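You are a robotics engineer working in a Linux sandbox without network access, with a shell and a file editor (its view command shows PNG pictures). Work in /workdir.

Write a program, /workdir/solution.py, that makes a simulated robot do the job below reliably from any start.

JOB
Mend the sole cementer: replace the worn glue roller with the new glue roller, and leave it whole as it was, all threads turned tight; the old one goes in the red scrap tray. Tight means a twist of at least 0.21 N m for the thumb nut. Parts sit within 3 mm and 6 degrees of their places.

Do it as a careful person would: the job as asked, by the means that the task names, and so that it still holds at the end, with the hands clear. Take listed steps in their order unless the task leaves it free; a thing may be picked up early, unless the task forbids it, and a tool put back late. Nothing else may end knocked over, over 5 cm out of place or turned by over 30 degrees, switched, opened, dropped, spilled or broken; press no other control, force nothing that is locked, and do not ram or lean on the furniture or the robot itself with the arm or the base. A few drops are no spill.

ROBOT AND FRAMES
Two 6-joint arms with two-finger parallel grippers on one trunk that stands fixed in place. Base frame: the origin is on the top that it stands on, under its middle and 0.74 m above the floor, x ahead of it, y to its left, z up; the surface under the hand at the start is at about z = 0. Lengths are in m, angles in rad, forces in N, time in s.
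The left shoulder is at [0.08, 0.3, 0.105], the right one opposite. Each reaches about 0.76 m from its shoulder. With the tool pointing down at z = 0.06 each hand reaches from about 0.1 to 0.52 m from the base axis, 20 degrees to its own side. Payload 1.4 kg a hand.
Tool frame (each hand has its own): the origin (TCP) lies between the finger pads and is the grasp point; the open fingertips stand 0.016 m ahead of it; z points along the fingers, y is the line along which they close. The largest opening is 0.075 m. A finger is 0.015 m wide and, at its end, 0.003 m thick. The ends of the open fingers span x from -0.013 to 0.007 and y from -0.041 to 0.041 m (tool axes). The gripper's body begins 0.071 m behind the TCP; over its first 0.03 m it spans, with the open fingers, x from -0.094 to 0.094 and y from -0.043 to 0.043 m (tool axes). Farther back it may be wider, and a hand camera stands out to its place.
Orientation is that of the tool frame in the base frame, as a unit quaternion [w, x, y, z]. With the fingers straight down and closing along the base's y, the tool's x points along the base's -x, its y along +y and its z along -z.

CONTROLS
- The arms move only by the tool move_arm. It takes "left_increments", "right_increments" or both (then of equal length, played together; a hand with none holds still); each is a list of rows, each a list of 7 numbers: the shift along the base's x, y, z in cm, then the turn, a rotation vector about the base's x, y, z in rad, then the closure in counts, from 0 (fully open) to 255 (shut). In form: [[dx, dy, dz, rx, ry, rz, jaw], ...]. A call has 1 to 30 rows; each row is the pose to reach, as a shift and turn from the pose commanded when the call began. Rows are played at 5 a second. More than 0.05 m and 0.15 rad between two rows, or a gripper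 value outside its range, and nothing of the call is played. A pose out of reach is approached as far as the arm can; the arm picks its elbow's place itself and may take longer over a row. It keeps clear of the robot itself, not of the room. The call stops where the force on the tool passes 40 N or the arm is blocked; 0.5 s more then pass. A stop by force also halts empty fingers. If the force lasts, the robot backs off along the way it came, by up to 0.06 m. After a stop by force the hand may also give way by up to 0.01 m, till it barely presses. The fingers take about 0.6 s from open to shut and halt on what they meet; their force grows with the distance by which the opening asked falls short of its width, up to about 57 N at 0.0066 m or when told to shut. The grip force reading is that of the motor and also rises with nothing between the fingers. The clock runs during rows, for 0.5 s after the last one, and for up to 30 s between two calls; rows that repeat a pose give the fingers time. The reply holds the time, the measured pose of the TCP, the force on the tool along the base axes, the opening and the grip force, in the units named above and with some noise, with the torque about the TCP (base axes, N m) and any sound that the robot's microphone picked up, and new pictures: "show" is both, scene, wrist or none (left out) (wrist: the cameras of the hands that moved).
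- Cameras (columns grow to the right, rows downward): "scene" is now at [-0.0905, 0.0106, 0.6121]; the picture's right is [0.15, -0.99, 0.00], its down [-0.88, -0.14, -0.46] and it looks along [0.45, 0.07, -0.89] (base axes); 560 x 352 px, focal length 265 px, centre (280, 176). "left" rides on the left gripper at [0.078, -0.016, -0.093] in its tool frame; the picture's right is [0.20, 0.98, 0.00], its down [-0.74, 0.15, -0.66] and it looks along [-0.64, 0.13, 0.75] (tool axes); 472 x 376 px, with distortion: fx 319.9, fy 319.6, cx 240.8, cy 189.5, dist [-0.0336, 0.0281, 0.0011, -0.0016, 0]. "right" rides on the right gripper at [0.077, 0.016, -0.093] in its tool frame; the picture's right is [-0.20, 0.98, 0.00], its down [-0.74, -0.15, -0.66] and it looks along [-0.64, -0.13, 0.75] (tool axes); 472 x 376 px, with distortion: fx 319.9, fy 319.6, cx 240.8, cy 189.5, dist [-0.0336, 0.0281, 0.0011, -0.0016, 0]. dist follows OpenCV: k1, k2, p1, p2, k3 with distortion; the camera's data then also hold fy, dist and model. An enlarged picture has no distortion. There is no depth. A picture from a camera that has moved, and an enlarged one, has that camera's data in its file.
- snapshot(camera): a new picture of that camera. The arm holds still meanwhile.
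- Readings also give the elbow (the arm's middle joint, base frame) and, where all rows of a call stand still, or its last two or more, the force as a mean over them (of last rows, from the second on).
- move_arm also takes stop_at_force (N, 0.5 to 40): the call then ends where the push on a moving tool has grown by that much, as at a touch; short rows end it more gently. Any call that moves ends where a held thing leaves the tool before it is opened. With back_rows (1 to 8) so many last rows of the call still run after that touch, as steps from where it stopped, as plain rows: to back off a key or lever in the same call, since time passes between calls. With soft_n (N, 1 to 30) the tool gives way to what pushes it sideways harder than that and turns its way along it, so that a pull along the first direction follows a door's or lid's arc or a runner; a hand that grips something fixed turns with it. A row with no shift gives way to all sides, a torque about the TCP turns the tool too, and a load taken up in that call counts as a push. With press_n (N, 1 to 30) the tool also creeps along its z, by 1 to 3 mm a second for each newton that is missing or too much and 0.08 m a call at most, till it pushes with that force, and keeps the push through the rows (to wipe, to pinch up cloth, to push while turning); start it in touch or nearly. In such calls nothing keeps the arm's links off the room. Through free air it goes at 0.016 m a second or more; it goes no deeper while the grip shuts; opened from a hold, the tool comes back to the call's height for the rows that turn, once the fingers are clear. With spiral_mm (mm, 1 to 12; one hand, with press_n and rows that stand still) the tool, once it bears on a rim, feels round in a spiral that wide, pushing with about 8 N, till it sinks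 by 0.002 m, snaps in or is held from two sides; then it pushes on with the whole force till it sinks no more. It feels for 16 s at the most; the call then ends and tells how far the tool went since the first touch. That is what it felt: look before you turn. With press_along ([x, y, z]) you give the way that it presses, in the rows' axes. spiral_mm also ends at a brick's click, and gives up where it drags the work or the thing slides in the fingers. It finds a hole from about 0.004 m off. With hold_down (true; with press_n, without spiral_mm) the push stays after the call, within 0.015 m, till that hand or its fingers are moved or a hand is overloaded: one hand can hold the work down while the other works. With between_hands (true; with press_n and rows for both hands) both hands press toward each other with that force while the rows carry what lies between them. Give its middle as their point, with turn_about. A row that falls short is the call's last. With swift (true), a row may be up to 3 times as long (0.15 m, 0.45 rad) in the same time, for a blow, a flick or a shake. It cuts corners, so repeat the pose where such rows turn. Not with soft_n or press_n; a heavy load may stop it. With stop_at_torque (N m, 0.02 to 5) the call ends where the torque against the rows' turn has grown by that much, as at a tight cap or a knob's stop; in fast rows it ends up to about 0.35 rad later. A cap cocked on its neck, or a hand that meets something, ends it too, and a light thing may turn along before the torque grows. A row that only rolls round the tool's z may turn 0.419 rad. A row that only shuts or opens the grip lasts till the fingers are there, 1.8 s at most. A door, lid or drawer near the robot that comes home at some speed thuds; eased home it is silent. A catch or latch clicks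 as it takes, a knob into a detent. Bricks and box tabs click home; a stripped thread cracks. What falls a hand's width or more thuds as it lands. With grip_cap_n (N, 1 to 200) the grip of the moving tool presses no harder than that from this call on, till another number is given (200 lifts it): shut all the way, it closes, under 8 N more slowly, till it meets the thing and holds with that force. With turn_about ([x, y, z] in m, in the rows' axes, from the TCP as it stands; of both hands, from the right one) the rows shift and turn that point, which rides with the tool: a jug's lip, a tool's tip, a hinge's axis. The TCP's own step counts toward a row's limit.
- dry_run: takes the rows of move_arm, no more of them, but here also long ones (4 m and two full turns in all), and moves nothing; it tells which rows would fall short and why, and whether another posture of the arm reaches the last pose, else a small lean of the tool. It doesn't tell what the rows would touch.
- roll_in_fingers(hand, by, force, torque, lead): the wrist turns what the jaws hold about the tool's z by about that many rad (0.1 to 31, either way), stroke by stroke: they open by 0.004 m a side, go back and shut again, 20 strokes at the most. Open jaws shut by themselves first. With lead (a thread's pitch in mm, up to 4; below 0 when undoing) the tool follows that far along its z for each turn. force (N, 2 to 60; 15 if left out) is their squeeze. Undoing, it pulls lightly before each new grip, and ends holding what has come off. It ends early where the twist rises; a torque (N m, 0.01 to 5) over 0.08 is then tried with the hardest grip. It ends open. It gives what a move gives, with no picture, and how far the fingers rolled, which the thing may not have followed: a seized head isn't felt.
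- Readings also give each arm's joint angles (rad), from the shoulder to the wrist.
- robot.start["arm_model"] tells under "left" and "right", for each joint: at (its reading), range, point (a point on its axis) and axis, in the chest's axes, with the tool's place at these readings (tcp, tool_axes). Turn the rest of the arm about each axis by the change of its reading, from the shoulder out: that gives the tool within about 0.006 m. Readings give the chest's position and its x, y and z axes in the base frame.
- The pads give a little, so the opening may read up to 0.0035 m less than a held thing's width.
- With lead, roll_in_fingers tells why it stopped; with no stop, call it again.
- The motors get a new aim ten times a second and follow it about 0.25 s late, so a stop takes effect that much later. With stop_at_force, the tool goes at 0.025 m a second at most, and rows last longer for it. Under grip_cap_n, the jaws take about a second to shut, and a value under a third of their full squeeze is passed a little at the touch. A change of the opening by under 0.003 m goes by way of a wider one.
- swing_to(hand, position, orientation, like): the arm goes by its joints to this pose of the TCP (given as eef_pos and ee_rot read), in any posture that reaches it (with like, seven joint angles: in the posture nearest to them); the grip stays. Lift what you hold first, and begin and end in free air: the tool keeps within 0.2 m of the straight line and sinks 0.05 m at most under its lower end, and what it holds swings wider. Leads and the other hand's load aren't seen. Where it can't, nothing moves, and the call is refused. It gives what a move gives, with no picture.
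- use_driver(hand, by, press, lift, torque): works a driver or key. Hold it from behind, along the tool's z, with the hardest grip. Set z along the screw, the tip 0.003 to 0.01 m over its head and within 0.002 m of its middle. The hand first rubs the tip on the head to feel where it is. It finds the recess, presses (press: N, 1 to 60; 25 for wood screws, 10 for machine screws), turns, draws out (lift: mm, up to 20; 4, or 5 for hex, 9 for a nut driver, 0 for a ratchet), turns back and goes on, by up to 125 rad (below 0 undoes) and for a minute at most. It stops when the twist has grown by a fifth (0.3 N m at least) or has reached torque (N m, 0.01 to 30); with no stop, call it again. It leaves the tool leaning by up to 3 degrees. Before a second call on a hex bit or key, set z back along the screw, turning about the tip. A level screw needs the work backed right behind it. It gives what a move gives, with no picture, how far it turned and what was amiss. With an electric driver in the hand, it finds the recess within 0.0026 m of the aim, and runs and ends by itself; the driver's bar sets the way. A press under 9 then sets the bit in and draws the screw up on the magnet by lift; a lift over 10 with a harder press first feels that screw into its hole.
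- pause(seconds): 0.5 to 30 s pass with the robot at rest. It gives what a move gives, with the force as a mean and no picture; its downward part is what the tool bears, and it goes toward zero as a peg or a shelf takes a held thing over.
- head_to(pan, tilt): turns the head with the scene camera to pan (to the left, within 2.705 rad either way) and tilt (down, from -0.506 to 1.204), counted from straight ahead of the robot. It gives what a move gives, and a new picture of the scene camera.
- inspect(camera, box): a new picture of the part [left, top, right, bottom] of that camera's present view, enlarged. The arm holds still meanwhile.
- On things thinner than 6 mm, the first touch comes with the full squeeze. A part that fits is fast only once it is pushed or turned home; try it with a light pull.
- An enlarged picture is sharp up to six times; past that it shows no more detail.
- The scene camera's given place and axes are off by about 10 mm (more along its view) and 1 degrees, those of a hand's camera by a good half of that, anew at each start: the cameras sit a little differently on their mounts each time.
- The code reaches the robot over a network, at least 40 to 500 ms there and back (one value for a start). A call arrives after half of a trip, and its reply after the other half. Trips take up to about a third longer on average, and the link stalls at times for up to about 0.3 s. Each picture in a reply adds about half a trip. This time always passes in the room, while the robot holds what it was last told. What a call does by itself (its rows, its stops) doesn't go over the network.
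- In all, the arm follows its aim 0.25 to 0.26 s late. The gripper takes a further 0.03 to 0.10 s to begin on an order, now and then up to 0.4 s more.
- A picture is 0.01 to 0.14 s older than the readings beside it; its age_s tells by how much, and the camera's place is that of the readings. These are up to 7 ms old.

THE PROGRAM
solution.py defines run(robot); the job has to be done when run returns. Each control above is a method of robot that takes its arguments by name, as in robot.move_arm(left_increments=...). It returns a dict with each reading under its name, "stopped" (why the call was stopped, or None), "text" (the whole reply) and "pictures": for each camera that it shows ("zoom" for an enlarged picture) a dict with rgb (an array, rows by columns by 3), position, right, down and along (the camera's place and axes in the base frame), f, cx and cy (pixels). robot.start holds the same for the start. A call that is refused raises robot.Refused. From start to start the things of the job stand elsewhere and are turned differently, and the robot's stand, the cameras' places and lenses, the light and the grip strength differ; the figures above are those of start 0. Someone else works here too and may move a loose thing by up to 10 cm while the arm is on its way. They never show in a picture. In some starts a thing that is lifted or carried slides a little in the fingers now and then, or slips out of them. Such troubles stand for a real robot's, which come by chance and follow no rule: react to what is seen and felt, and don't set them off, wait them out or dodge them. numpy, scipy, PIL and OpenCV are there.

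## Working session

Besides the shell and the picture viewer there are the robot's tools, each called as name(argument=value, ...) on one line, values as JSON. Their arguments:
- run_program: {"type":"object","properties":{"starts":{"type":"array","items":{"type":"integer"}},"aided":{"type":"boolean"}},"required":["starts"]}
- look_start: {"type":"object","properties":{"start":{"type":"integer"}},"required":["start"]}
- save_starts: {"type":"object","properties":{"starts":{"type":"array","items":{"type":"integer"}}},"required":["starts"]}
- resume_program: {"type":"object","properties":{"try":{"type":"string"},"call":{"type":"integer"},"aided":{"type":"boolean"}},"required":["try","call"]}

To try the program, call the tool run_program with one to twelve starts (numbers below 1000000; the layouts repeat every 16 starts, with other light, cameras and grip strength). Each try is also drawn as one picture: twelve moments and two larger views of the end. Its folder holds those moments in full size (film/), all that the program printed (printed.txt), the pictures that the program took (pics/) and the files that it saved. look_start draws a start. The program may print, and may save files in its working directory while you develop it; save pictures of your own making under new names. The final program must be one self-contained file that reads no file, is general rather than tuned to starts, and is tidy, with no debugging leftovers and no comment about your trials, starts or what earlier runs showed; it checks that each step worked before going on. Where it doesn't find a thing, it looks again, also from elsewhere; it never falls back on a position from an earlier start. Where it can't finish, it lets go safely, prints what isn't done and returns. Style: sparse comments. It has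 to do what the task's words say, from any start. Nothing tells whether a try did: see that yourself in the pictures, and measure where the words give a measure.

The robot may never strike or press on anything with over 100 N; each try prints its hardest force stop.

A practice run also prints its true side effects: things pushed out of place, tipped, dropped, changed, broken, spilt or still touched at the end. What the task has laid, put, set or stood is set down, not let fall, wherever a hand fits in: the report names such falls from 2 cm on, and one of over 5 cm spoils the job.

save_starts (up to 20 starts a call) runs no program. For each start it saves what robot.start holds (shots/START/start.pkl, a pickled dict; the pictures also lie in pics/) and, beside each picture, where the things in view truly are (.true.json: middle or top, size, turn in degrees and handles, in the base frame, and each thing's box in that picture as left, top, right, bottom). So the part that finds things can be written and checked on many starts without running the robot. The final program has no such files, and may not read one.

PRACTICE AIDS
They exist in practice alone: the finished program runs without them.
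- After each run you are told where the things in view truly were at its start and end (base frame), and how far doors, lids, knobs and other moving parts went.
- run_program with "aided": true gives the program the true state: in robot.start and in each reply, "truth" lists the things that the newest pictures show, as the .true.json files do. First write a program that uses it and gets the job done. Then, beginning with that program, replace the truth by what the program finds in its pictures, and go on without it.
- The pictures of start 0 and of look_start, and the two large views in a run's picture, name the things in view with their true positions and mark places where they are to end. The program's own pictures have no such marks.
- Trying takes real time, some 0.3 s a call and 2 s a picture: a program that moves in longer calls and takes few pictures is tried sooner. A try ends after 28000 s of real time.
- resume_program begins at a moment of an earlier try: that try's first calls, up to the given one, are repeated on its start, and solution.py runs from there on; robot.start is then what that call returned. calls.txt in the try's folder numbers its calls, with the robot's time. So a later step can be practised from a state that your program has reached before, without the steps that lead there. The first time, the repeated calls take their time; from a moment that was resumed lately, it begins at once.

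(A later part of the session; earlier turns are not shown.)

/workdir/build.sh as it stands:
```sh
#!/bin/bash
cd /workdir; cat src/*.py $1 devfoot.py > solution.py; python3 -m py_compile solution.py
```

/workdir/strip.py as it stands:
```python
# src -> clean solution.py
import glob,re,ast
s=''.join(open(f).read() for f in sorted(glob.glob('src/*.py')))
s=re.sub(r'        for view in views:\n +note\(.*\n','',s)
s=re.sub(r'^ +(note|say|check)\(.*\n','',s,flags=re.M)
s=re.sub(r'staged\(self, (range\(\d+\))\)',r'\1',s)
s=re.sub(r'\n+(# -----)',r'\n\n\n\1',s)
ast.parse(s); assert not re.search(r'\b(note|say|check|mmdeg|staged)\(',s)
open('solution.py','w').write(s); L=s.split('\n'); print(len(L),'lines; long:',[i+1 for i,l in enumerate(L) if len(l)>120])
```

```bash
cd /workdir && export OMP_NUM_THREADS=1
(timeout 280 python3 fake.py 9 "(4,(250,170),(0.92,0.4,0),60)" > tmp/f1.txt 2>&1; timeout 280 python3 fake.py 2 "(2,(280,-90),(0,0,-1),100)" "(6,(300,160),(0,0,-1),30)" > tmp/f2.txt 2>&1 ) &
(timeout 280 python3 fake.py 12 "(3,(130,-70),(0,-1,0),300)" > tmp/f3.txt 2>&1; timeout 280 python3 fake.py 3 "(4,(130,260),(0,-0.64,0.77),100)" "(8,(250,-20),(0,0,1),0)" > tmp/f4.txt 2>&1 ) &
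wait
for f in tmp/f[1-4].txt; do echo == $f; grep -E -e "-----|TROUBLE|plan|room (False|True [^0])|SIM (DROP|hand|out)|Not fin|replaced|calls|Error" $f | tr '\n' ';' | sed 's/----- //g; s/  */ /g' | cut -c1-1800; echo; done
```

```text
== tmp/f1.txt
park thumb nut;park thumb nut;park bridge plate;park pressure roller; SIM hand hits -3.0 [ 166.6 -179.2 37.7];park gap block; SIM DROP gap block [250. 170. 72.4];TROUBLE the gap block slipped out of the fingers;park gap block;plan left cost 0.76 336 23 55 [ 24.1 -64.9 -72.2];park gap block;scrap worn glue roller;fit new glue roller;fit gap block;fit gap block;fit pressure roller;fit bridge plate;fit thumb nut;fit thumb nut;The glue roller is replaced, both thumb nuts are tight and the worn roller lies in the scrap tray.;calls 776 time 177.40207815170288;

== tmp/f2.txt
park thumb nut;park thumb nut;park bridge plate; SIM DROP bridge plate [300. 160. 72.7];TROUBLE the bridge plate slipped out of the fingers;park bridge plate;park pressure roller; SIM hand hits -2.6 [ 166.5 -179.4 38.1];park gap block;park gap block;scrap worn glue roller;fit new glue roller; SIM DROP new glue roller [280. -90. 36.7];TROUBLE the fingers miss the new glue roller;park new glue roller;plan right cost -1.00 5036 44 62 [ 0.2 0. -100. ];fit new glue roller;fit gap block;fit gap block;fit pressure roller;fit bridge plate;fit thumb nut;fit thumb nut;The glue roller is replaced, both thumb nuts are tight and the worn roller lies in the scrap tray.;calls 817 time 184.28240752220154;

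== tmp/f3.txt
park thumb nut;park thumb nut;park bridge plate;park pressure roller; SIM hand hits -1.0 [ 166.5 -179.3 38. ];park gap block;park gap block; SIM DROP gap block [130. -70. 43.];TROUBLE the gap block slipped out of the fingers;park gap block;plan right cost 0.81 602 3 21 [ 66.4 38.4 -64.2];scrap worn glue roller;fit new glue roller;fit gap block;fit gap block;fit pressure roller;fit bridge plate;fit thumb nut;fit thumb nut;The glue roller is replaced, both thumb nuts are tight and the worn roller lies in the scrap tray.;calls 778 time 220.4517560005188;

== tmp/f4.txt
park thumb nut; SIM DROP thumb nut [250. -20. 19.6];TROUBLE the thumb nut slipped out of the fingers;park thumb nut;plan right cost 3.40 816 29.5 47.5 [-55.7 55.7 -61.6];room True 29.999999999999996 0.0 -102.65167257081751 0;park thumb nut;plan right cost 0.30 2096 29.5 47.5 [ 5.6 66.7 -74.3];park thumb nut;park bridge plate;park pressure roller; SIM hand hits -2.7 [ 166.5 -179.6 37.9];park gap block; SIM DROP gap block [130. 260. 171.1];TROUBLE the gap block slipped out of the fingers; SIM hand hits -3.0 [228.6 295.2 170.1]; SIM hand hits -12.1 [227.3 292.9 170.1]; SIM hand hits -13.3 [225.7 290.5 170.3]; SIM hand hits -16.4 [224.2 288. 170.5]; SIM hand hits -14.9 [222.5 285.4 170.5]; SIM hand hits -15.5 [220.7 282.8 170.5]; SIM hand hits -15.5 [220.7 282.8 170.5]; SIM hand hits -15.5 [220.7 282.8 170.5]; SIM hand hits -8.4 [220.5 283. 181. ]; SIM hand hits -8.4 [220.5 283. 181. ]; SIM hand hits -8.8 [222.2 286. 181.1]; SIM hand hits -9.1 [223.5 288.2 181. ]; SIM hand hits -17.7 [225.2 290.5 176.1]; SIM hand hits -12.9 [226.7 292.8 171. ]; SIM hand hits -6.7 [227.5 295.2 170.1]; SIM hand hits -1.0 [228.8 297.5 170.1];park gap block;TROUBLE the gap block lies where no hand can take it; SIM hand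 hits -2.5 [229.1 295.1 170.8]; SIM hand hits -11.6 [227.7 292.8 170.8]; SIM hand hits -14.0 [226.2 290.4 170.9]; SIM hand hits -15.3 [224.7 287.9 171.1]; SIM hand hits -16.0 [222.9 285.3 171.1]; SIM hand hits -15.1 [221.1 282.7 171.1]; SIM hand hits -15.1 [221.1 282.7 171.1]; SIM hand hits -15.1 [221.1 282.7 171.1]; SIM hand hits -8.4 [221.1 282.7 181.9]; SIM hand hits -8.4 [221.1 282.7 181.9]; SIM hand hits -8.2 [222.8 285.8 182. ]; SIM hand hits -6.4 [224.2 288. 181.9]; SIM hand hits -17.2 [225.8 290.3 176.9]; SIM hand hits -10.2 [227.3 292.7 171.7]; SIM hand hits -3.8 [228.2 2
```

```bash
cd /workdir && cp -r src tmp/src_v12 && ./build.sh drop.py
```

```text
(no output)
```

run_program(starts=[245,248,251,256,257,258,259,260,261,262,263,264], aided=true)

```text
start 245: the program ran to its end; ended at 1589 s after 994 calls; force stops 0; side effects: none; picture: runs/030_start245/film.png
truly, at the start (base frame, m): new glue roller middle [0.269, -0.206, 0.03], turned -90.0 degrees; bridge plate middle [0.175, 0.07, 0.132], turned -90.0 degrees; gap block middle [0.175, -0.014, 0.094], turned -90.0 degrees; gap block middle [0.175, 0.154, 0.094], turned 90.0 degrees; thumb nut middle [0.151, 0.004, 0.134], turned -90.0 degrees; thumb nut middle [0.199, 0.136, 0.134], turned -90.0 degrees; worn glue roller middle [0.175, 0.074, 0.052], turned -90.0 degrees; red scrap tray top [0.245, 0.396, 0.004], turned -96.0 degrees; leaflet middle [0.504, 0.167, 0.133], turned -86.0 degrees; scrap tray middle [0.245, 0.396, 0.018], turned -96.0 degrees
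truly, at the end (base frame, m): new glue roller middle [0.175, 0.074, 0.052], turned -90.0 degrees; pressure roller middle [0.175, 0.07, 0.098], turned -90.0 degrees; bridge plate middle [0.176, 0.07, 0.132], turned -90.0 degrees; gap block middle [0.176, -0.015, 0.094], turned -90.0 degrees; gap block middle [0.175, 0.154, 0.094], turned 90.0 degrees; thumb nut middle [0.151, 0.004, 0.133], turned -147.0 degrees; thumb nut middle [0.199, 0.136, 0.133], turned -67.0 degrees; worn glue roller middle [0.249, 0.39, 0.026], turned 85.0 degrees; red scrap tray top [0.245, 0.397, 0.004], turned -96.0 degrees; scrap tray middle [0.245, 0.397, 0.018], turned -96.0 degrees; leaflet middle [0.504, 0.167, 0.133], turned -86.0 degrees; heel block middle [-0.05, 0.29, 0.032], turned 179.0 degrees
The glue roller is replaced, both thumb nuts are tight and the worn roller lies in the scrap tray.

start 248: the program ran to its end; ended at 1874 s after 1190 calls; force stops 1, the hardest at 40 N; side effects: none; picture: runs/030_start248/film.png
truly, at the start (base frame, m): new glue roller middle [0.269, -0.206, 0.03], turned -90.0 degrees; bridge plate middle [0.175, 0.07, 0.132], turned -90.0 degrees; gap block middle [0.175, -0.014, 0.094], turned -90.0 degrees; gap block middle [0.175, 0.154, 0.094], turned 90.0 degrees; thumb nut middle [0.151, 0.004, 0.134], turned -90.0 degrees; thumb nut middle [0.199, 0.136, 0.134], turned -90.0 degrees; worn glue roller middle [0.175, 0.074, 0.052], turned -90.0 degrees; red scrap tray top [0.338, 0.359, 0.004], turned -102.0 degrees; scrap tray middle [0.338, 0.359, 0.018], turned -102.0 degrees; leaflet middle [0.539, 0.144, 0.133], turned -90.0 degrees
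truly, at the end (base frame, m): new glue roller middle [0.175, 0.073, 0.052], turned -90.0 degrees; pressure roller middle [0.174, 0.07, 0.098], turned -90.0 degrees; bridge plate middle [0.175, 0.07, 0.132], turned -90.0 degrees; gap block middle [0.175, -0.014, 0.094], turned -90.0 degrees; gap block middle [0.175, 0.154, 0.094], turned 90.0 degrees; thumb nut middle [0.151, 0.004, 0.133], turned -70.0 degrees; thumb nut middle [0.199, 0.136, 0.133], turned -125.0 degrees; worn glue roller middle [0.341, 0.355, 0.026], turned 78.0 degrees; red scrap tray top [0.338, 0.359, 0.004], turned -102.0 degrees; scrap tray middle [0.338, 0.359, 0.018], turned -102.0 degrees; leaflet middle [0.539, 0.144, 0.133], turned -90.0 degrees; heel block middle [-0.05, 0.29, 0.032], turned 179.0 degrees
The glue roller is replaced, both thumb nuts are tight and the worn roller lies in the scrap tray.

start 251: the program ran to its end; ended at 1839 s after 951 calls; force stops 0; side effects: none; picture: runs/030_start251/film.png
truly, at the start (base frame, m): new glue roller middle [0.269, -0.206, 0.03], turned -90.0 degrees; bridge plate middle [0.175, 0.07, 0.132], turned -90.0 degrees; gap block middle [0.175, -0.014, 0.094], turned -90.0 degrees; gap block middle [0.175, 0.154, 0.094], turned 90.0 degrees; thumb nut middle [0.151, 0.004, 0.134], turned -90.0 degrees; thumb nut middle [0.199, 0.136, 0.134], turned -90.0 degrees; worn glue roller middle [0.175, 0.074, 0.052], turned -90.0 degrees; red scrap tray top [0.248, 0.392, 0.004], turned -81.0 degrees; scrap tray middle [0.248, 0.392, 0.018], turned -81.0 degrees; leaflet middle [0.503, 0.14, 0.133], turned -83.0 degrees; heel block middle [-0.05, 0.29, 0.032], turned 179.0 degrees
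truly, at the end (base frame, m): new glue roller middle [0.175, 0.074, 0.052], turned -90.0 degrees; pressure roller middle [0.175, 0.071, 0.098], turned -90.0 degrees; bridge plate middle [0.176, 0.071, 0.132], turned -90.0 degrees; gap block middle [0.175, -0.014, 0.094], turned -90.0 degrees; gap block middle [0.175, 0.155, 0.094], turned 90.0 degrees; thumb nut middle [0.151, 0.004, 0.133], turned -105.0 degrees; thumb nut middle [0.199, 0.136, 0.133], turned -132.0 degrees; worn glue roller middle [0.246, 0.385, 0.026], turned 99.0 degrees; red scrap tray top [0.248, 0.392, 0.004], turned -81.0 degrees; scrap tray middle [0.248, 0.392, 0.018], turned -81.0 degrees; leaflet middle [0.503, 0.14, 0.133], turned -83.0 degrees; heel block middle [-0.05, 0.29, 0.032], turned 179.0 degrees
The glue roller is replaced, both thumb nuts are tight and the worn roller lies in the scrap tray.

start 256: the program ran to its end; ended at 1645 s after 1081 calls; force stops 0; side effects: none; picture: runs/030_start256/film.png
truly, at the start (base frame, m): new glue roller middle [0.269, -0.206, 0.03], turned -90.0 degrees; bridge plate middle [0.175, 0.07, 0.132], turned -90.0 degrees; gap block middle [0.175, -0.014, 0.094], turned -90.0 degrees; gap block middle [0.175, 0.154, 0.094], turned 90.0 degrees; thumb nut middle [0.151, 0.004, 0.134], turned -90.0 degrees; thumb nut middle [0.199, 0.136, 0.134], turned -90.0 degrees; worn glue roller middle [0.175, 0.074, 0.052], turned -90.0 degrees; red scrap tray top [0.262, 0.386, 0.004], turned -124.0 degrees; scrap tray middle [0.262, 0.386, 0.018], turned -124.0 degrees; leaflet middle [0.538, 0.087, 0.133], turned -90.0 degrees
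truly, at the end (base frame, m): new glue roller middle [0.175, 0.074, 0.052], turned -90.0 degrees; pressure roller middle [0.175, 0.07, 0.098], turned -90.0 degrees; bridge plate middle [0.175, 0.07, 0.132], turned -90.0 degrees; gap block middle [0.176, -0.014, 0.094], turned -90.0 degrees; gap block middle [0.175, 0.154, 0.094], turned 89.0 degrees; thumb nut middle [0.151, 0.004, 0.133], turned -173.0 degrees; thumb nut middle [0.199, 0.136, 0.133], turned -103.0 degrees; worn glue roller middle [0.26, 0.384, 0.026], turned 56.0 degrees; scrap tray middle [0.263, 0.386, 0.018], turned -124.0 degrees; heel block middle [-0.05, 0.29, 0.032], turned 179.0 degrees; leaflet middle [0.538, 0.087, 0.133], turned -90.0 degrees
The glue roller is replaced, both thumb nuts are tight and the worn roller lies in the scrap tray.

start 257: the program ran to its end; ended at 1684 s after 898 calls; force stops 0; side effects: none; picture: runs/030_start257/film.png
truly, at the start (base frame, m): new glue roller middle [0.269, -0.206, 0.03], turned -90.0 degrees; bridge plate middle [0.175, 0.07, 0.132], turned -90.0 degrees; gap block middle [0.175, -0.014, 0.094], turned -90.0 degrees; gap block middle [0.175, 0.154, 0.094], turned 90.0 degrees; thumb nut middle [0.151, 0.004, 0.134], turned -90.0 degrees; thumb nut middle [0.199, 0.136, 0.134], turned -90.0 degrees; worn glue roller middle [0.175, 0.074, 0.052], turned -90.0 degrees; leaflet middle [0.534, 0.156, 0.133], turned -88.0 degrees; scrap tray middle [0.226, 0.383, 0.018], turned -117.0 degrees
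truly, at the end (base frame, m): new glue roller middle [0.175, 0.074, 0.052], turned -90.0 degrees; pressure roller middle [0.175, 0.07, 0.098], turned -90.0 degrees; bridge plate middle [0.175, 0.07, 0.132], turned -90.0 degrees; gap block middle [0.174, -0.015, 0.094], turned -90.0 degrees; gap block middle [0.176, 0.154, 0.094], turned 90.0 degrees; thumb nut middle [0.151, 0.004, 0.133], turned -83.0 degrees; thumb nut middle [0.199, 0.136, 0.133], turned -80.0 degrees; worn glue roller middle [0.224, 0.382, 0.026], turned 64.0 degrees; scrap tray middle [0.229, 0.384, 0.018], turned -117.0 degrees; leaflet middle [0.534, 0.156, 0.133], turned -88.0 degrees; heel block middle [-0.05, 0.29, 0.032], turned 179.0 degrees
The glue roller is replaced, both thumb nuts are tight and the worn roller lies in the scrap tray.

start 258: the program ran to its end; ended at 2232 s after 973 calls; force stops 0; side effects: none; picture: runs/030_start258/film.png
truly, at the start (base frame, m): new glue roller middle [0.269, -0.206, 0.03], turned -90.0 degrees; bridge plate middle [0.175, 0.07, 0.132], turned -90.0 degrees; gap block middle [0.175, -0.014, 0.094], turned -90.0 degrees; gap block middle [0.175, 0.154, 0.094], turned 90.0 degrees; thumb nut middle [0.151, 0.004, 0.134], turned -90.0 degrees; thumb nut middle [0.199, 0.136, 0.134], turned -90.0 degrees; worn glue roller middle [0.175, 0.074, 0.052], turned -90.0 degrees; red scrap tray top [0.272, 0.414, 0.004], turned -79.0 degrees; leaflet middle [0.521, 0.185, 0.133], turned -95.0 degrees; scrap tray middle [0.272, 0.414, 0.018], turned -79.0 degrees
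truly, at the end (base frame, m): new glue roller middle [0.269, -0.206, 0.03], turned -90.0 degrees; pressure roller middle [0.18, -0.164, 0.017], turned -90.0 degrees; bridge plate middle [0.278, 0.054, 0.028], turned -90.0 degrees; gap block middle [0.347, -0.167, 0.03], turned -90.0 degrees; gap block middle [0.358, 0.11, 0.03], turned 90.0 degrees; thumb nut middle [0.348, -0.075, 0.008], turned -40.0 degrees; thumb nut middle [0.342, 0.027, 0.008], turned -124.0 degrees; worn glue roller middle [0.471, 0.276, 0.022], turned -3.0 degrees; scrap tray middle [0.502, 0.407, 0.018], turned -93.0 degrees; leaflet middle [0.551, -0.045, 0.133], turned -89.0 degrees
Not finished: the worn glue roller lies where no hand can take it. Not in place or not tight: worn glue roller, new glue roller, gap block, gap block, pressure roller, bridge plate, thumb nut, thumb nut.

start 259: the program ran to its end; ended at 1846 s after 898 calls; force stops 0; side effects: none; picture: runs/030_start259/film.png
truly, at the start (base frame, m): new glue roller middle [0.269, -0.206, 0.03], turned -90.0 degrees; bridge plate middle [0.175, 0.07, 0.132], turned -90.0 degrees; gap block middle [0.175, -0.014, 0.094], turned -90.0 degrees; gap block middle [0.175, 0.154, 0.094], turned 90.0 degrees; thumb nut middle [0.151, 0.004, 0.134], turned -90.0 degrees; thumb nut middle [0.199, 0.136, 0.134], turned -90.0 degrees; worn glue roller middle [0.175, 0.074, 0.052], turned -90.0 degrees; red scrap tray top [0.286, 0.376, 0.004], turned -89.0 degrees; scrap tray middle [0.286, 0.376, 0.018], turned -89.0 degrees; leaflet middle [0.52, 0.029, 0.133], turned -97.0 degrees
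truly, at the end (base frame, m): new glue roller middle [0.269, -0.206, 0.03], turned -90.0 degrees; pressure roller middle [0.173, -0.165, 0.017], turned -90.0 degrees; bridge plate middle [0.276, 0.068, 0.026], turned -90.0 degrees; gap block middle [0.349, -0.167, 0.03], turned -90.0 degrees; gap block middle [0.357, 0.132, 0.03], turned 90.0 degrees; thumb nut middle [0.346, -0.076, 0.008], turned -44.0 degrees; thumb nut middle [0.376, 0.06, 0.008], turned -67.0 degrees; worn glue roller middle [0.388, 0.235, 0.022], turned -90.0 degrees; red scrap tray top [0.521, 0.222, 0.004], turned -180.0 degrees; scrap tray middle [0.521, 0.222, 0.018], turned -180.0 degrees; heel block middle [-0.05, 0.29, 0.032], turned 179.0 degrees; leaflet middle [0.531, -0.048, 0.133], turned -93.0 degrees
Not finished: the scrap tray is nowhere to be seen. Not in place or not tight: worn glue roller, new glue roller, gap block, gap block, pressure roller, bridge plate, thumb nut, thumb nut.

start 260: the program ran to its end; ended at 1750 s after 1096 calls; force stops 0; side effects: none; picture: runs/030_start260/film.png
truly, at the start (base frame, m): new glue roller middle [0.269, -0.206, 0.03], turned -90.0 degrees; bridge plate middle [0.175, 0.07, 0.132], turned -90.0 degrees; gap block middle [0.175, -0.014, 0.094], turned -90.0 degrees; gap block middle [0.175, 0.154, 0.094], turned 90.0 degrees; thumb nut middle [0.151, 0.004, 0.134], turned -90.0 degrees; thumb nut middle [0.199, 0.136, 0.134], turned -90.0 degrees; worn glue roller middle [0.175, 0.074, 0.052], turned -90.0 degrees; red scrap tray top [0.379, 0.39, 0.004], turned -106.0 degrees; scrap tray middle [0.379, 0.39, 0.018], turned -106.0 degrees; leaflet middle [0.511, -0.029, 0.133], turned -81.0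 degrees
truly, at the end (base frame, m): new glue roller middle [0.174, 0.075, 0.052], turned -90.0 degrees; pressure roller middle [0.175, 0.071, 0.098], turned -90.0 degrees; bridge plate middle [0.174, 0.069, 0.132], turned -90.0 degrees; gap block middle [0.174, -0.014, 0.094], turned -90.0 degrees; gap block middle [0.175, 0.155, 0.094], turned 90.0 degrees; thumb nut middle [0.151, 0.004, 0.133], turned -96.0 degrees; thumb nut middle [0.199, 0.136, 0.133], turned -61.0 degrees; worn glue roller middle [0.374, 0.388, 0.026], turned 74.0 degrees; red scrap tray top [0.379, 0.39, 0.004], turned -106.0 degrees; scrap tray middle [0.379, 0.39, 0.018], turned -106.0 degrees; heel block middle [-0.05, 0.29, 0.032], turned 179.0 degrees; leaflet middle [0.511, -0.029, 0.133], turned -81.0 degrees
The glue roller is replaced, both thumb nuts are tight and the worn roller lies in the scrap tray.

start 261: the program ran to its end; ended at 1616 s after 944 calls; force stops 0; side effects: none; picture: runs/030_start261/film.png
truly, at the start (base frame, m): new glue roller middle [0.269, -0.206, 0.03], turned -90.0 degrees; bridge plate middle [0.175, 0.07, 0.132], turned -90.0 degrees; gap block middle [0.175, -0.014, 0.094], turned -90.0 degrees; gap block middle [0.175, 0.154, 0.094], turned 90.0 degrees; thumb nut middle [0.151, 0.004, 0.134], turned -90.0 degrees; thumb nut middle [0.199, 0.136, 0.134], turned -90.0 degrees; worn glue roller middle [0.175, 0.074, 0.052], turned -90.0 degrees; red scrap tray top [0.245, 0.396, 0.004], turned -96.0 degrees; leaflet middle [0.504, 0.167, 0.133], turned -86.0 degrees; scrap tray middle [0.245, 0.396, 0.018], turned -96.0 degrees
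truly, at the end (base frame, m): new glue roller middle [0.175, 0.073, 0.052], turned -90.0 degrees; pressure roller middle [0.175, 0.069, 0.098], turned -90.0 degrees; bridge plate middle [0.175, 0.07, 0.132], turned -90.0 degrees; gap block middle [0.175, -0.015, 0.094], turned -90.0 degrees; gap block middle [0.176, 0.154, 0.094], turned 90.0 degrees; thumb nut middle [0.151, 0.004, 0.133], turned 28.0 degrees; thumb nut middle [0.199, 0.136, 0.133], turned -70.0 degrees; worn glue roller middle [0.24, 0.391, 0.026], turned 84.0 degrees; red scrap tray top [0.245, 0.397, 0.004], turned -96.0 degrees; scrap tray middle [0.245, 0.397, 0.018], turned -96.0 degrees; leaflet middle [0.504, 0.167, 0.133], turned -86.0 degrees; heel block middle [-0.05, 0.29, 0.032], turned 179.0 degrees
The glue roller is replaced, both thumb nuts are tight and the worn roller lies in the scrap tray.

start 262: the program ran to its end; ended at 1472 s after 967 calls; force stops 0; side effects: none; picture: runs/030_start262/film.png
truly, at the start (base frame, m): new glue roller middle [0.269, -0.206, 0.03], turned -90.0 degrees; bridge plate middle [0.175, 0.07, 0.132], turned -90.0 degrees; gap block middle [0.175, -0.014, 0.094], turned -90.0 degrees; gap block middle [0.175, 0.154, 0.094], turned 90.0 degrees; thumb nut middle [0.151, 0.004, 0.134], turned -90.0 degrees; thumb nut middle [0.199, 0.136, 0.134], turned -90.0 degrees; worn glue roller middle [0.175, 0.074, 0.052], turned -90.0 degrees; red scrap tray top [0.281, 0.352, 0.004], turned -88.0 degrees; scrap tray middle [0.281, 0.352, 0.018], turned -88.0 degrees; leaflet middle [0.499, 0.072, 0.133], turned -86.0 degrees; heel block middle [-0.05, 0.29, 0.032], turned 179.0 degrees
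truly, at the end (base frame, m): new glue roller middle [0.269, -0.206, 0.03], turned -90.0 degrees; pressure roller middle [0.173, -0.166, 0.017], turned -90.0 degrees; bridge plate middle [0.276, 0.066, 0.026], turned -90.0 degrees; gap block middle [0.347, -0.166, 0.03], turned -90.0 degrees; gap block middle [0.358, 0.107, 0.03], turned 90.0 degrees; thumb nut middle [0.351, -0.077, 0.008], turned -22.0 degrees; thumb nut middle [0.355, 0.021, 0.008], turned -99.0 degrees; worn glue roller middle [0.368, 0.333, 0.022], turned -90.0 degrees; red scrap tray top [0.278, 0.385, 0.004], turned -90.0 degrees; scrap tray middle [0.278, 0.385, 0.018], turned -90.0 degrees; heel block middle [-0.05, 0.29, 0.032], turned 179.0 degrees; leaflet middle [0.499, 0.072, 0.133], turned -86.0 degrees
Not finished: the worn glue roller lies where no hand can take it. Not in place or not tight: worn glue roller, new glue roller, gap block, gap block, pressure roller, bridge plate, thumb nut, thumb nut.

start 263: the program ran to its end; ended at 1765 s after 867 calls; force stops 0; side effects: none; picture: runs/030_start263/film.png
truly, at the start (base frame, m): new glue roller middle [0.269, -0.206, 0.03], turned -90.0 degrees; bridge plate middle [0.175, 0.07, 0.132], turned -90.0 degrees; gap block middle [0.175, -0.014, 0.094], turned -90.0 degrees; gap block middle [0.175, 0.154, 0.094], turned 90.0 degrees; thumb nut middle [0.151, 0.004, 0.134], turned -90.0 degrees; thumb nut middle [0.199, 0.136, 0.134], turned -90.0 degrees; worn glue roller middle [0.175, 0.074, 0.052], turned -90.0 degrees; scrap tray middle [0.262, 0.409, 0.018], turned -92.0 degrees; leaflet middle [0.519, 0.105, 0.133], turned -93.0 degrees
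truly, at the end (base frame, m): new glue roller middle [0.175, 0.075, 0.052], turned -90.0 degrees; pressure roller middle [0.175, 0.07, 0.098], turned -90.0 degrees; bridge plate middle [0.175, 0.071, 0.132], turned -90.0 degrees; gap block middle [0.175, -0.014, 0.094], turned -90.0 degrees; gap block middle [0.175, 0.155, 0.094], turned 90.0 degrees; thumb nut middle [0.151, 0.004, 0.133], turned -116.0 degrees; thumb nut middle [0.199, 0.136, 0.133], turned -64.0 degrees; worn glue roller middle [0.26, 0.404, 0.026], turned 88.0 degrees; red scrap tray top [0.262, 0.409, 0.004], turned -92.0 degrees; scrap tray middle [0.262, 0.409, 0.018], turned -92.0 degrees; leaflet middle [0.519, 0.105, 0.133], turned -93.0 degrees; heel block middle [-0.05, 0.29, 0.032], turned 179.0 degrees
The glue roller is replaced, both thumb nuts are tight and the worn roller lies in the scrap tray.

start 264: the program ran to its end; ended at 2186 s after 1184 calls; force stops 0; side effects: none; picture: runs/030_start264/film.png
truly, at the start (base frame, m): new glue roller middle [0.269, -0.206, 0.03], turned -90.0 degrees; bridge plate middle [0.175, 0.07, 0.132], turned -90.0 degrees; gap block middle [0.175, -0.014, 0.094], turned -90.0 degrees; gap block middle [0.175, 0.154, 0.094], turned 90.0 degrees; thumb nut middle [0.151, 0.004, 0.134], turned -90.0 degrees; thumb nut middle [0.199, 0.136, 0.134], turned -90.0 degrees; worn glue roller middle [0.175, 0.074, 0.052], turned -90.0 degrees; red scrap tray top [0.338, 0.359, 0.004], turned -102.0 degrees; scrap tray middle [0.338, 0.359, 0.018], turned -102.0 degrees; leaflet middle [0.539, 0.144, 0.133], turned -90.0 degrees
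truly, at the end (base frame, m): new glue roller middle [0.175, 0.074, 0.052], turned -90.0 degrees; pressure roller middle [0.176, 0.071, 0.098], turned 90.0 degrees; bridge plate middle [0.175, 0.07, 0.132], turned -90.0 degrees; gap block middle [0.175, -0.014, 0.094], turned -90.0 degrees; gap block middle [0.175, 0.155, 0.094], turned 90.0 degrees; thumb nut middle [0.151, 0.004, 0.133], turned -69.0 degrees; thumb nut middle [0.199, 0.136, 0.133], turned -82.0 degrees; worn glue roller middle [0.333, 0.358, 0.026], turned 78.0 degrees; red scrap tray top [0.338, 0.359, 0.004], turned -102.0 degrees; scrap tray middle [0.338, 0.359, 0.018], turned -102.0 degrees; leaflet middle [0.539, 0.144, 0.133], turned -90.0 degrees; heel block middle [-0.05, 0.29, 0.032], turned 179.0 degrees
The glue roller is replaced, both thumb nuts are tight and the worn roller lies in the scrap tray.
```

```bash
cd /workdir && cp tmp/solution_v10.py solution.py; cat story.py; for s in 258 259 262; do echo "=== $s"; python3 story.py runs/030_start$s 2>&1 | cut -c1-220 | tail -50; done
```

```text
# story.py RUN... : short account of a run
import sys,glob,re
for g in sys.argv[1:]:
  for d in sorted(glob.glob('runs/'+g+'*')):
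    out=[]
    short=lambda s:s.replace('the ','').replace('thumb ','').replace(' glue roller','').replace('gap ','').replace('bridge ','').replace(' roller','').replace(' is not where it was',' gone').replace(' out of fingers','').strip()
    for l in open(d+'/log.txt'):
        m=re.search(r'===== round (\d+)',l)
        if m: r=m[1]
        if '-----' in l and 'bearings' not in l: out.append(r+':'+short(l.split('-----')[1]))
        if 'TROUBLE' in l and 'slipped' not in l or 'TROUBLE' in l and 'DROP' not in out[-1]: out.append('!'+short(l.split('TROUBLE')[1])[:60])
        if ' DROP ' in l: out.append('DROP@'+str([round(float(x)) for x in l.split('[')[2].split(']')[0].split()]).replace(' ',''))
        if 'Traceback' in l: out.append('CRASH')
        if ' real ' in l: out.append(l.split(']')[1].strip())
    s=' '.join(out); print(d[5:],s[:1000],'...'+s[-30:] if len(s)>1000 else '')
=== 258
=== 259
=== 262
```

View /workdir/runs/030_start259/film.png

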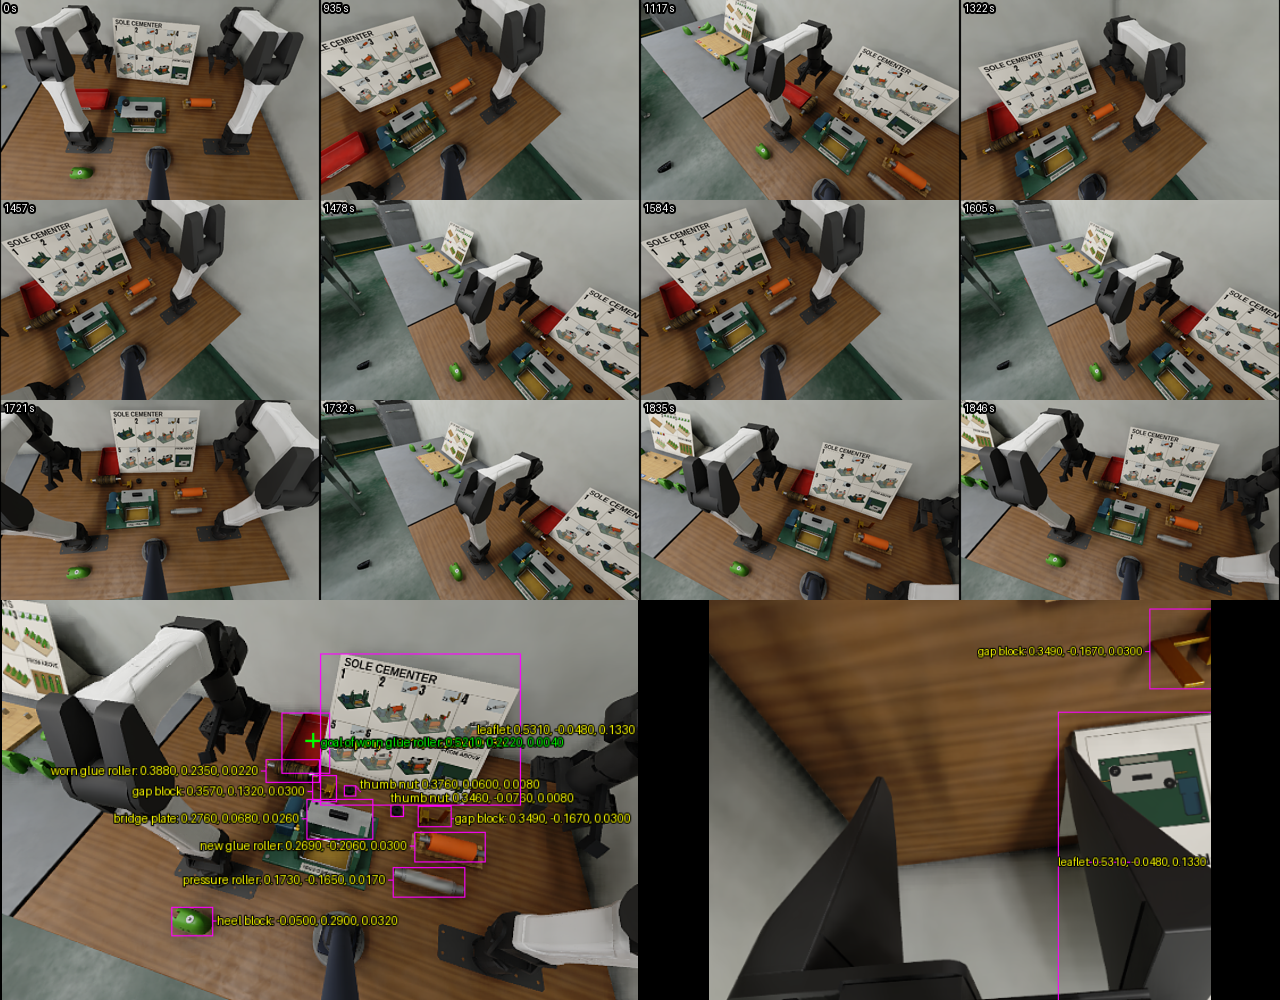

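```bash
cd /workdir && python3 story.py 030_; sed -n '/----- scrap/,$p' runs/030_start259/log.txt | cut -c1-200 | head -90
```

```text
030_start245 0:park nut 1:park nut 2:park plate 3:park pressure DROP@[175,70,103] !right arm was stopped: held thing left tool 4:park block 5:park block 6:scrap worn DROP@[239,157,167] 7:park worn 8:scrap worn 9:fit new 10:fit block 11:fit block 12:fit pressure 13:fit plate 14:fit nut 15:fit nut real 2240 cpu 167 
030_start248 0:park nut 1:park nut 2:park plate DROP@[255,62,162] 3:park plate 4:park pressure 5:park block 6:park block 7:scrap worn 8:fit new 9:fit block 10:fit block !block gone !left arm was stopped: stopped in row 12 (left hand): force o !a place is out of left arm's reach !a place is out of left arm's reach 14:park plate 15:park nut 16:fit block 17:fit pressure 18:fit plate 19:fit nut 20:fit nut real 2546 cpu 181 
030_start251 0:park nut DROP@[290,-27,96] 1:park nut !nut lies where no hand can take it 2:park nut !nut lies where no hand can take it 3:park nut 4:park plate 5:park pressure 6:park block 7:park block 8:park nut 9:scrap worn 10:fit new 11:fit block 12:fit block 13:fit pressure 14:fit plate 15:fit nut DROP@[318,46,47] 16:fit nut 17:fit nut real 2469 cpu 165 
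030_start256 0:park nut 1:park nut 2:park plate 3:park pressure 4:park block !block slipped 5:park block !a place is out of left arm's reach 6:park block 7:park block 8:scrap worn DROP@[175,72,113] 9:scrap worn 10:fit new 11:fit block 12:fit block 13:fit pressure 14:fit plate 15:fit nut 16:fit nut DROP@[274,-55,65] 17:fit nut real 2426 cpu 216 
030_start257 0:park nut 1:park nut 2:park plate 3:park pressure !pressure slipped 4:park block 5:park block DROP@[270,-58,125] 6:park block 7:scrap worn 8:fit new 9:fit block 10:fit block 11:fit pressure DROP@[175,70,128] 12:fit plate 13:fit nut 14:fit nut real 2248 cpu 189 
030_start258 0:park nut 1:park nut DROP@[342,26,29] 2:park plate 3:park pressure 4:park block 5:park block 6:scrap worn DROP@[272,204,117] 7:scrap worn !scrap tray gone !scrap tray is nowhere to be seen !scrap tray is nowhere to be seen 10:park worn 11:scrap worn 12:park worn !worn lies where no hand can take it 13:park worn !worn lies where no hand can take it 14:park worn !worn lies where no hand can take it 15:park worn !worn lies where no hand can take it 16:park worn !worn lies where no hand can take it real 3048 cpu 696 
030_start259 0:park nut 1:park nut DROP@[283,69,72] 2:park nut 3:park plate 4:park pressure 5:park block 6:park block 7:scrap worn DROP@[274,192,111] 8:park worn !worn lies where no hand can take it 9:park worn !worn lies where no hand can take it 10:scrap worn !scrap tray gone !scrap tray is nowhere to be seen !scrap tray is nowhere to be seen !scrap tray is nowhere to be seen !scrap tray is nowhere to be seen !scrap tray is nowhere to be seen real 2377 cpu 327 
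030_start260 0:park nut 1:park nut DROP@[241,92,125] 2:park nut 3:park plate 4:park pressure 5:park block 6:park block 7:scrap worn 8:fit new 9:fit block 10:fit block 11:fit pressure !pressure gone 12:park pressure 13:fit pressure 14:fit plate DROP@[175,70,156] 15:fit nut 16:fit nut real 2628 cpu 245 
030_start261 0:park nut 1:park nut 2:park plate 3:park pressure 4:park block 5:park block DROP@[316,-109,82] 6:scrap worn 7:fit new 8:fit block 9:fit block 10:fit pressure 11:fit plate 12:fit nut 13:fit nut real 2141 cpu 155 
030_start262 0:park nut DROP@[290,-31,85] 1:park nut !right arm was stopped: stopped in row 22 (right hand): arm w 2:park nut 3:park nut 4:park nut 5:park plate 6:park pressure 7:park block 8:park block 9:scrap worn DROP@[270,193,112] 10:park worn !fingers miss worn 11:park worn !worn lies where no hand can take it 12:park worn !worn lies where no hand can take it 13:park worn !worn lies where no hand can take it 14:park worn !worn lies where no hand can take it 15:park worn 16:park worn !worn lies where no hand can take it real 2503 cpu 647 
030_start263 0:park nut 1:park nut 2:park plate 3:park pressure DROP@[188,-137,149] 4:park block 5:park block 6:scrap worn 7:fit new 8:fit block 9:fit block 10:fit pressure 11:fit plate 12:fit nut DROP@[306,55,62] 13:fit nut 14:fit nut real 2261 cpu 137 
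030_start264 0:park nut 1:park nut 2:park plate 3:park pressure 4:park block 5:park block DROP@[255,-50,159] 6:scrap worn 7:fit new 8:fit block 9:fit block !block sits askew in fingers 10:fit block 11:fit pressure DROP@[185,-136,148] 12:fit pressure !pressure gone 13:park pressure 14:fit pressure 15:fit plate 16:fit nut 17:fit nut real 3029 cpu 382 
[461] ----- scrap worn glue roller
[461] travel left top 169 end 103
[463] #144 sight left n=260 w=1.3 sd=0.1 0.65 [ 1.2  1.8 -1.4  0.6 -0.   0.1]
[465] #145 sight left n=199 w=1.3 sd=0.2 0.53 [ 0.   1.  -0.7  0.2 -0.  -0.4]
[468] seized worn glue roller 0.0435 58.8
[469] lift [ 1.  -1.4 -1.1 -0.4 -0.2  0.1] [ 0.5  1.3 -6.2] 0.0435
[470] lift [ 1.6 -2.6 -0.2 -0.7 -0.4  0.1] [-0.9  1.3 -6.6] 0.0435
[471] lift [ 1.  -4.  -1.3 -0.8 -0.3 -0.2] [ 0.4  0.9 -6.1] 0.0435
[472] lift [ 1.9 -2.1 -1.  -0.6 -0.3  0. ] [-1.3  0.6 -5.5] 0.0435
[473] lift [ 1.5 -2.5 -2.5 -0.7 -0.3 -0.2] [ 0.2  1.  -5.9] 0.0435
[474] #146 sight left n=53 w=1.3 sd=0.8 0.61 [ 0.   0.2 -0.5 -0.   0.  -0. ]
[475]  watch 3 0.80 [-0.3 -0.2 -0.5 -0.  -0.   0. ]
[475] #147 measure worn glue roller n=124 0.58 [-0.2 -0.1  0.3  0.2 -0.  -0. ]
[475] #148 measure worn glue roller n=124 0.58 [-0.2 -0.1  0.3  0.2 -0.  -0. ]
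[475]    check worn glue roller at [176.3  71.6 136.3] rot [-0.5 -0.3 -0.2] err [0.3 0.6 0.3] true yaw/tilt -90.0 1
[475] travel left top 174 end 81
[478] DROP 6 worn glue roller from [274.3 192.3 110.8] width 0.0
[478] TROUBLE the worn glue roller slipped out of the fingers
[478] ===== round 8 t=1028.7
[479] travel left top 170 end 170
[481]  watch 5 0.71 [ 0.8  0.9  0.  -0.  -0.  -0. ]
[483]  watch 5 0.73 [-2.7 -9.5 -0.1  0.  -0.  -0. ]
[484] #149 find worn glue roller odd=0.8 0.68 [266.6 303.3  23.2   0.2   0.3  93.1]
[484]    check worn glue roller at [273.2 296.6  26. ] rot [-0.1  0.1 93.4] err [-1.8 -1.4  4. ] true yaw/tilt 3.0 102
[485] #150 measure scrap tray n=60 0.33 [-4.3  0.9 -0.1  0.   0.3  3.4]
[485]    check scrap tray at [287.  376.8  17.5] rot [0.  0.  0.2] err [  7.  -57.2  -0.5] true yaw/tilt -87.0 0
[486]  watch 5 0.66 [ 1.8  1.8  0.1 -0.  -0.  -0. ]
[487]  watch 5 0.68 [-3.9 -9.4 -0.1  0.  -0.  -0. ]
[488] #151 recall scrap tray 0.24 [273.2 383.2  -0.3   0.    0.2   1.7]
[489] #152 find scrap tray odd=0.5 0.45 [267.4 454.2   1.    1.7   0.5   4.5]
[490]  watch 5 0.75 [-2.9 -8.1 -0.1  0.  -0.  -0. ]
[491] #153 recall scrap tray 0.27 [272.5 383.4  -0.3  -0.1   0.2   2.7]
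[492] #154 find scrap tray odd=0.7 0.37 [262.8 442.5   1.    0.6   2.3   6.9]
[493]  watch 5 0.46 [ 6.4  5.1  0.2 -0.   0.   0. ]
[494]  watch 5 0.66 [-4.  -9.8 -0.1  0.  -0.  -0. ]
[495] #155 recall scrap tray 0.25 [273.4 383.   -0.3   0.1   0.2   1.5]
[495] travel left top 170 end 170
[497] #156 sight left n=7 w=3 sd=4.6 0.32 [ 0.9 -2.6  1.  -0.5 -0.4 -0.3]
[497] travel left top 171 end 170
[498] #157 recall scrap tray 0.23 [272.9 385.2  -0.9   0.1   0.8   2.4]
[498] #158 find scrap tray odd=0.5 0.64 [270.3 448.   -0.9  -0.1   0.9   2.4]
[499]  watch 5 0.65 [ 5.5  4.6  0.2 -0.   0.   0. ]
[500] #159 measure new glue roller n=124 0.79 [-0.2  0.1 -0.   0.1  0.   0. ]
[500]    check new glue roller at [ 269.6 -205.3   30. ] rot [0.1 0.  0.1] err [ 0.6  0.7 -0. ] true yaw/tilt -90.0 7
[501] #160 measure gap block n=83 0.72 [-0.1  0.  -0.  -0.1  0.   0. ]
[501]    check gap block at [ 349.7 -166.    30. ] rot [  0.1   0.1 180. ] err [ 0.7  1.  -0. ] true yaw/tilt -90.0 0
[502]  watch 5 0.69 [-2.4 -3.9 -0.1  0.  -0.  -0. ]
[503] #161 measure gap block n=81 0.67 [-0.1 -0.2 -0.   0.1  0.  -0. ]
[503]    check gap block at [355.9 130.9  30. ] rot [ 0.1  0.  -0.5] err [-1.1 -1.1 -0. ] true yaw/tilt 90.0 0
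[504]  watch 5 0.65 [ 6.3  4.7  0.3  0.   0.  -0. ]
[505] #162 measure pressure roller n=96 0.76 [-0.5 -0.2 -0.  -0.   0.  -0.1]
[505]    check pressure roller at [ 173.5 -164.9   17. ] rot [-0.   0.1 -0. ] err [ 0.5  0.1 -0. ] true yaw/tilt -90.0 11
[506]  watch 5 0.71 [-1.7 -3.  -0.1  0.  -0.  -0. ]
[507] #163 measure bridge plate n=146 0.74 [-0.3 -0.  -0.  -0.   0.1  0. ]
[507]    check bridge plate at [275.6  67.3  26. ] rot [-0.   0.1 -0.2] err [-0.4 -0.7 -0. ] true yaw/tilt -90.0 0
[508] #164 measure thumb nut n=38 0.72 [-0.2  0.1 -0.  -0.   0.  -0. ]
[508]    check thumb nut at [375.4  60.2   7.6] rot [-0.   0.   0.1] err [-0.6  0.2 -0.4] true yaw/tilt -67.0 0
[509] #165 measure thumb nut n=41 0.67 [-0.4  0.1 -0.  -0.   0.  -0. ]
[509]    check thumb nut at [345.5 -76.4   7.6] rot [-0.   0.   0.1] err [-0.5 -0.4 -0.4] true yaw/tilt -44.0 0
[516] ----- park worn glue roller
[516] TROUBLE the worn glue roller lies where no hand can take it
[516] ===== round 9 t=1073.9
[517] #166 measure scrap tray n=38 0.46 [ 1.4 -0.9 -0.   0.2  0.4 -1.2]
[517]    check scrap tray at [281.8 440.7  17.5] rot [0.2 0.4 1.5] err [ 1.8  6.7 -0.5] true yaw/tilt -87.0 0
[518]  watch 5 0.72 [ 0.9  0.9  0.  -0.  -0.  -0. ]
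[520]  watch 5 0.71 [-3.  -8.3 -0.1  0.  -0.  -0. ]
[521] #167 recall worn glue roller 0.59 [267.2 303.2  22.6  -0.1   0.1  93.1]
[522] #168 find worn glue roller odd=0.4 0.54 [266.6 303.2  22.3   0.2   0.2  93. ]
[523] #169 find worn glue roller odd=0.4 0.63 [268.1 303.9  21.2   0.1   0.   92.9]
[523]    check worn glue roller at [274.6 297.3  22. ] rot [ 0.  -0.  93.1] err [-0.4 -0.7  0. ] true yaw/tilt 3.0 102
[524]  watch 5 0.63 [ 5.4  4.5  0.2 -0.   0.   0. ]
[525] #170 measure new glue roller n=125 0.79 [-0.1 -0.  -0.   0.1  0.  -0. ]
[525]    check new glue roller at [ 269.5 -205.3   30. ] rot [0.1 0.  0.1] err [ 0.5  0.7 -0. ] true yaw/tilt -90.0 7
[526] #171 measure gap block n=83 0.70 [-0.2 -0.  -0.  -0.1  0.  -0.1]
[526]    check gap block at [ 349.5 -166.    30. ] rot [  0.    0.1 179.9] err [ 0.5  1.  -0. ] true yaw/tilt -90.0 0
[527]  watch 5 0.62 [-2.5 -3.8 -0.1  0.  -0.  -0. ]
[528] #172 measure gap block n=81 0.68 [ 0.   0.1 -0.   0.1  0.  -0.1]
[528]    check gap block at [355.9 131.   30. ] rot [ 0.1  0.  -0.6] err [-1.1 -1.  -0. ] true yaw/tilt 90.0 0
[529]  watch 5 0.64 [ 6.3  4.5  0.3  0.   0.  -0. ]
[530] #173 measure pressure roller n=97 0.77 [ 0.1  0.2 -0.  -0.  -0.   0. ]
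[530]    check pressure roller at [ 173.6 -164.7   17. ] rot [-0.   0.1  0. ] err [ 0.6  0.3 -0. ] true yaw/tilt -90.0 11
[531]  watch 5 0.67 [-1.5 -2.9 -0.1 -0.  -0.  -0. ]
[532] #174 measure bridge plate n=146 0.74 [-0.2 -0.  -0.  -0.   0.1 -0. ]
[532]    check bridge plate at [275.4  67.3  26. ] rot [-0.   0.1 -0.3] err [-0.6 -0.7 -0. ] true yaw/tilt -90.0 0
[533] #175 measure thumb nut n=38 0.70 [-0.3 -0.1 -0.   0.   0.  -0. ]
[533]    check thumb nut at [375.1  60.1   7.6] rot [0.  0.  0.1] err [-0.9  0.1 -0.4] true yaw/tilt -67.0 0
[534] #176 measure thumb nut n=41 0.70 [-0.  -0.1  0.  -0.   0.   0. ]
[534]    check thumb nut at [345.4 -76.5   7.6] rot [-0.   0.   0.1] err [-0.6 -0.5 -0.4] true yaw/tilt -44.0 0
[541] ----- park worn glue roller
[541] TROUBLE the worn glue roller lies where no hand can take it
```

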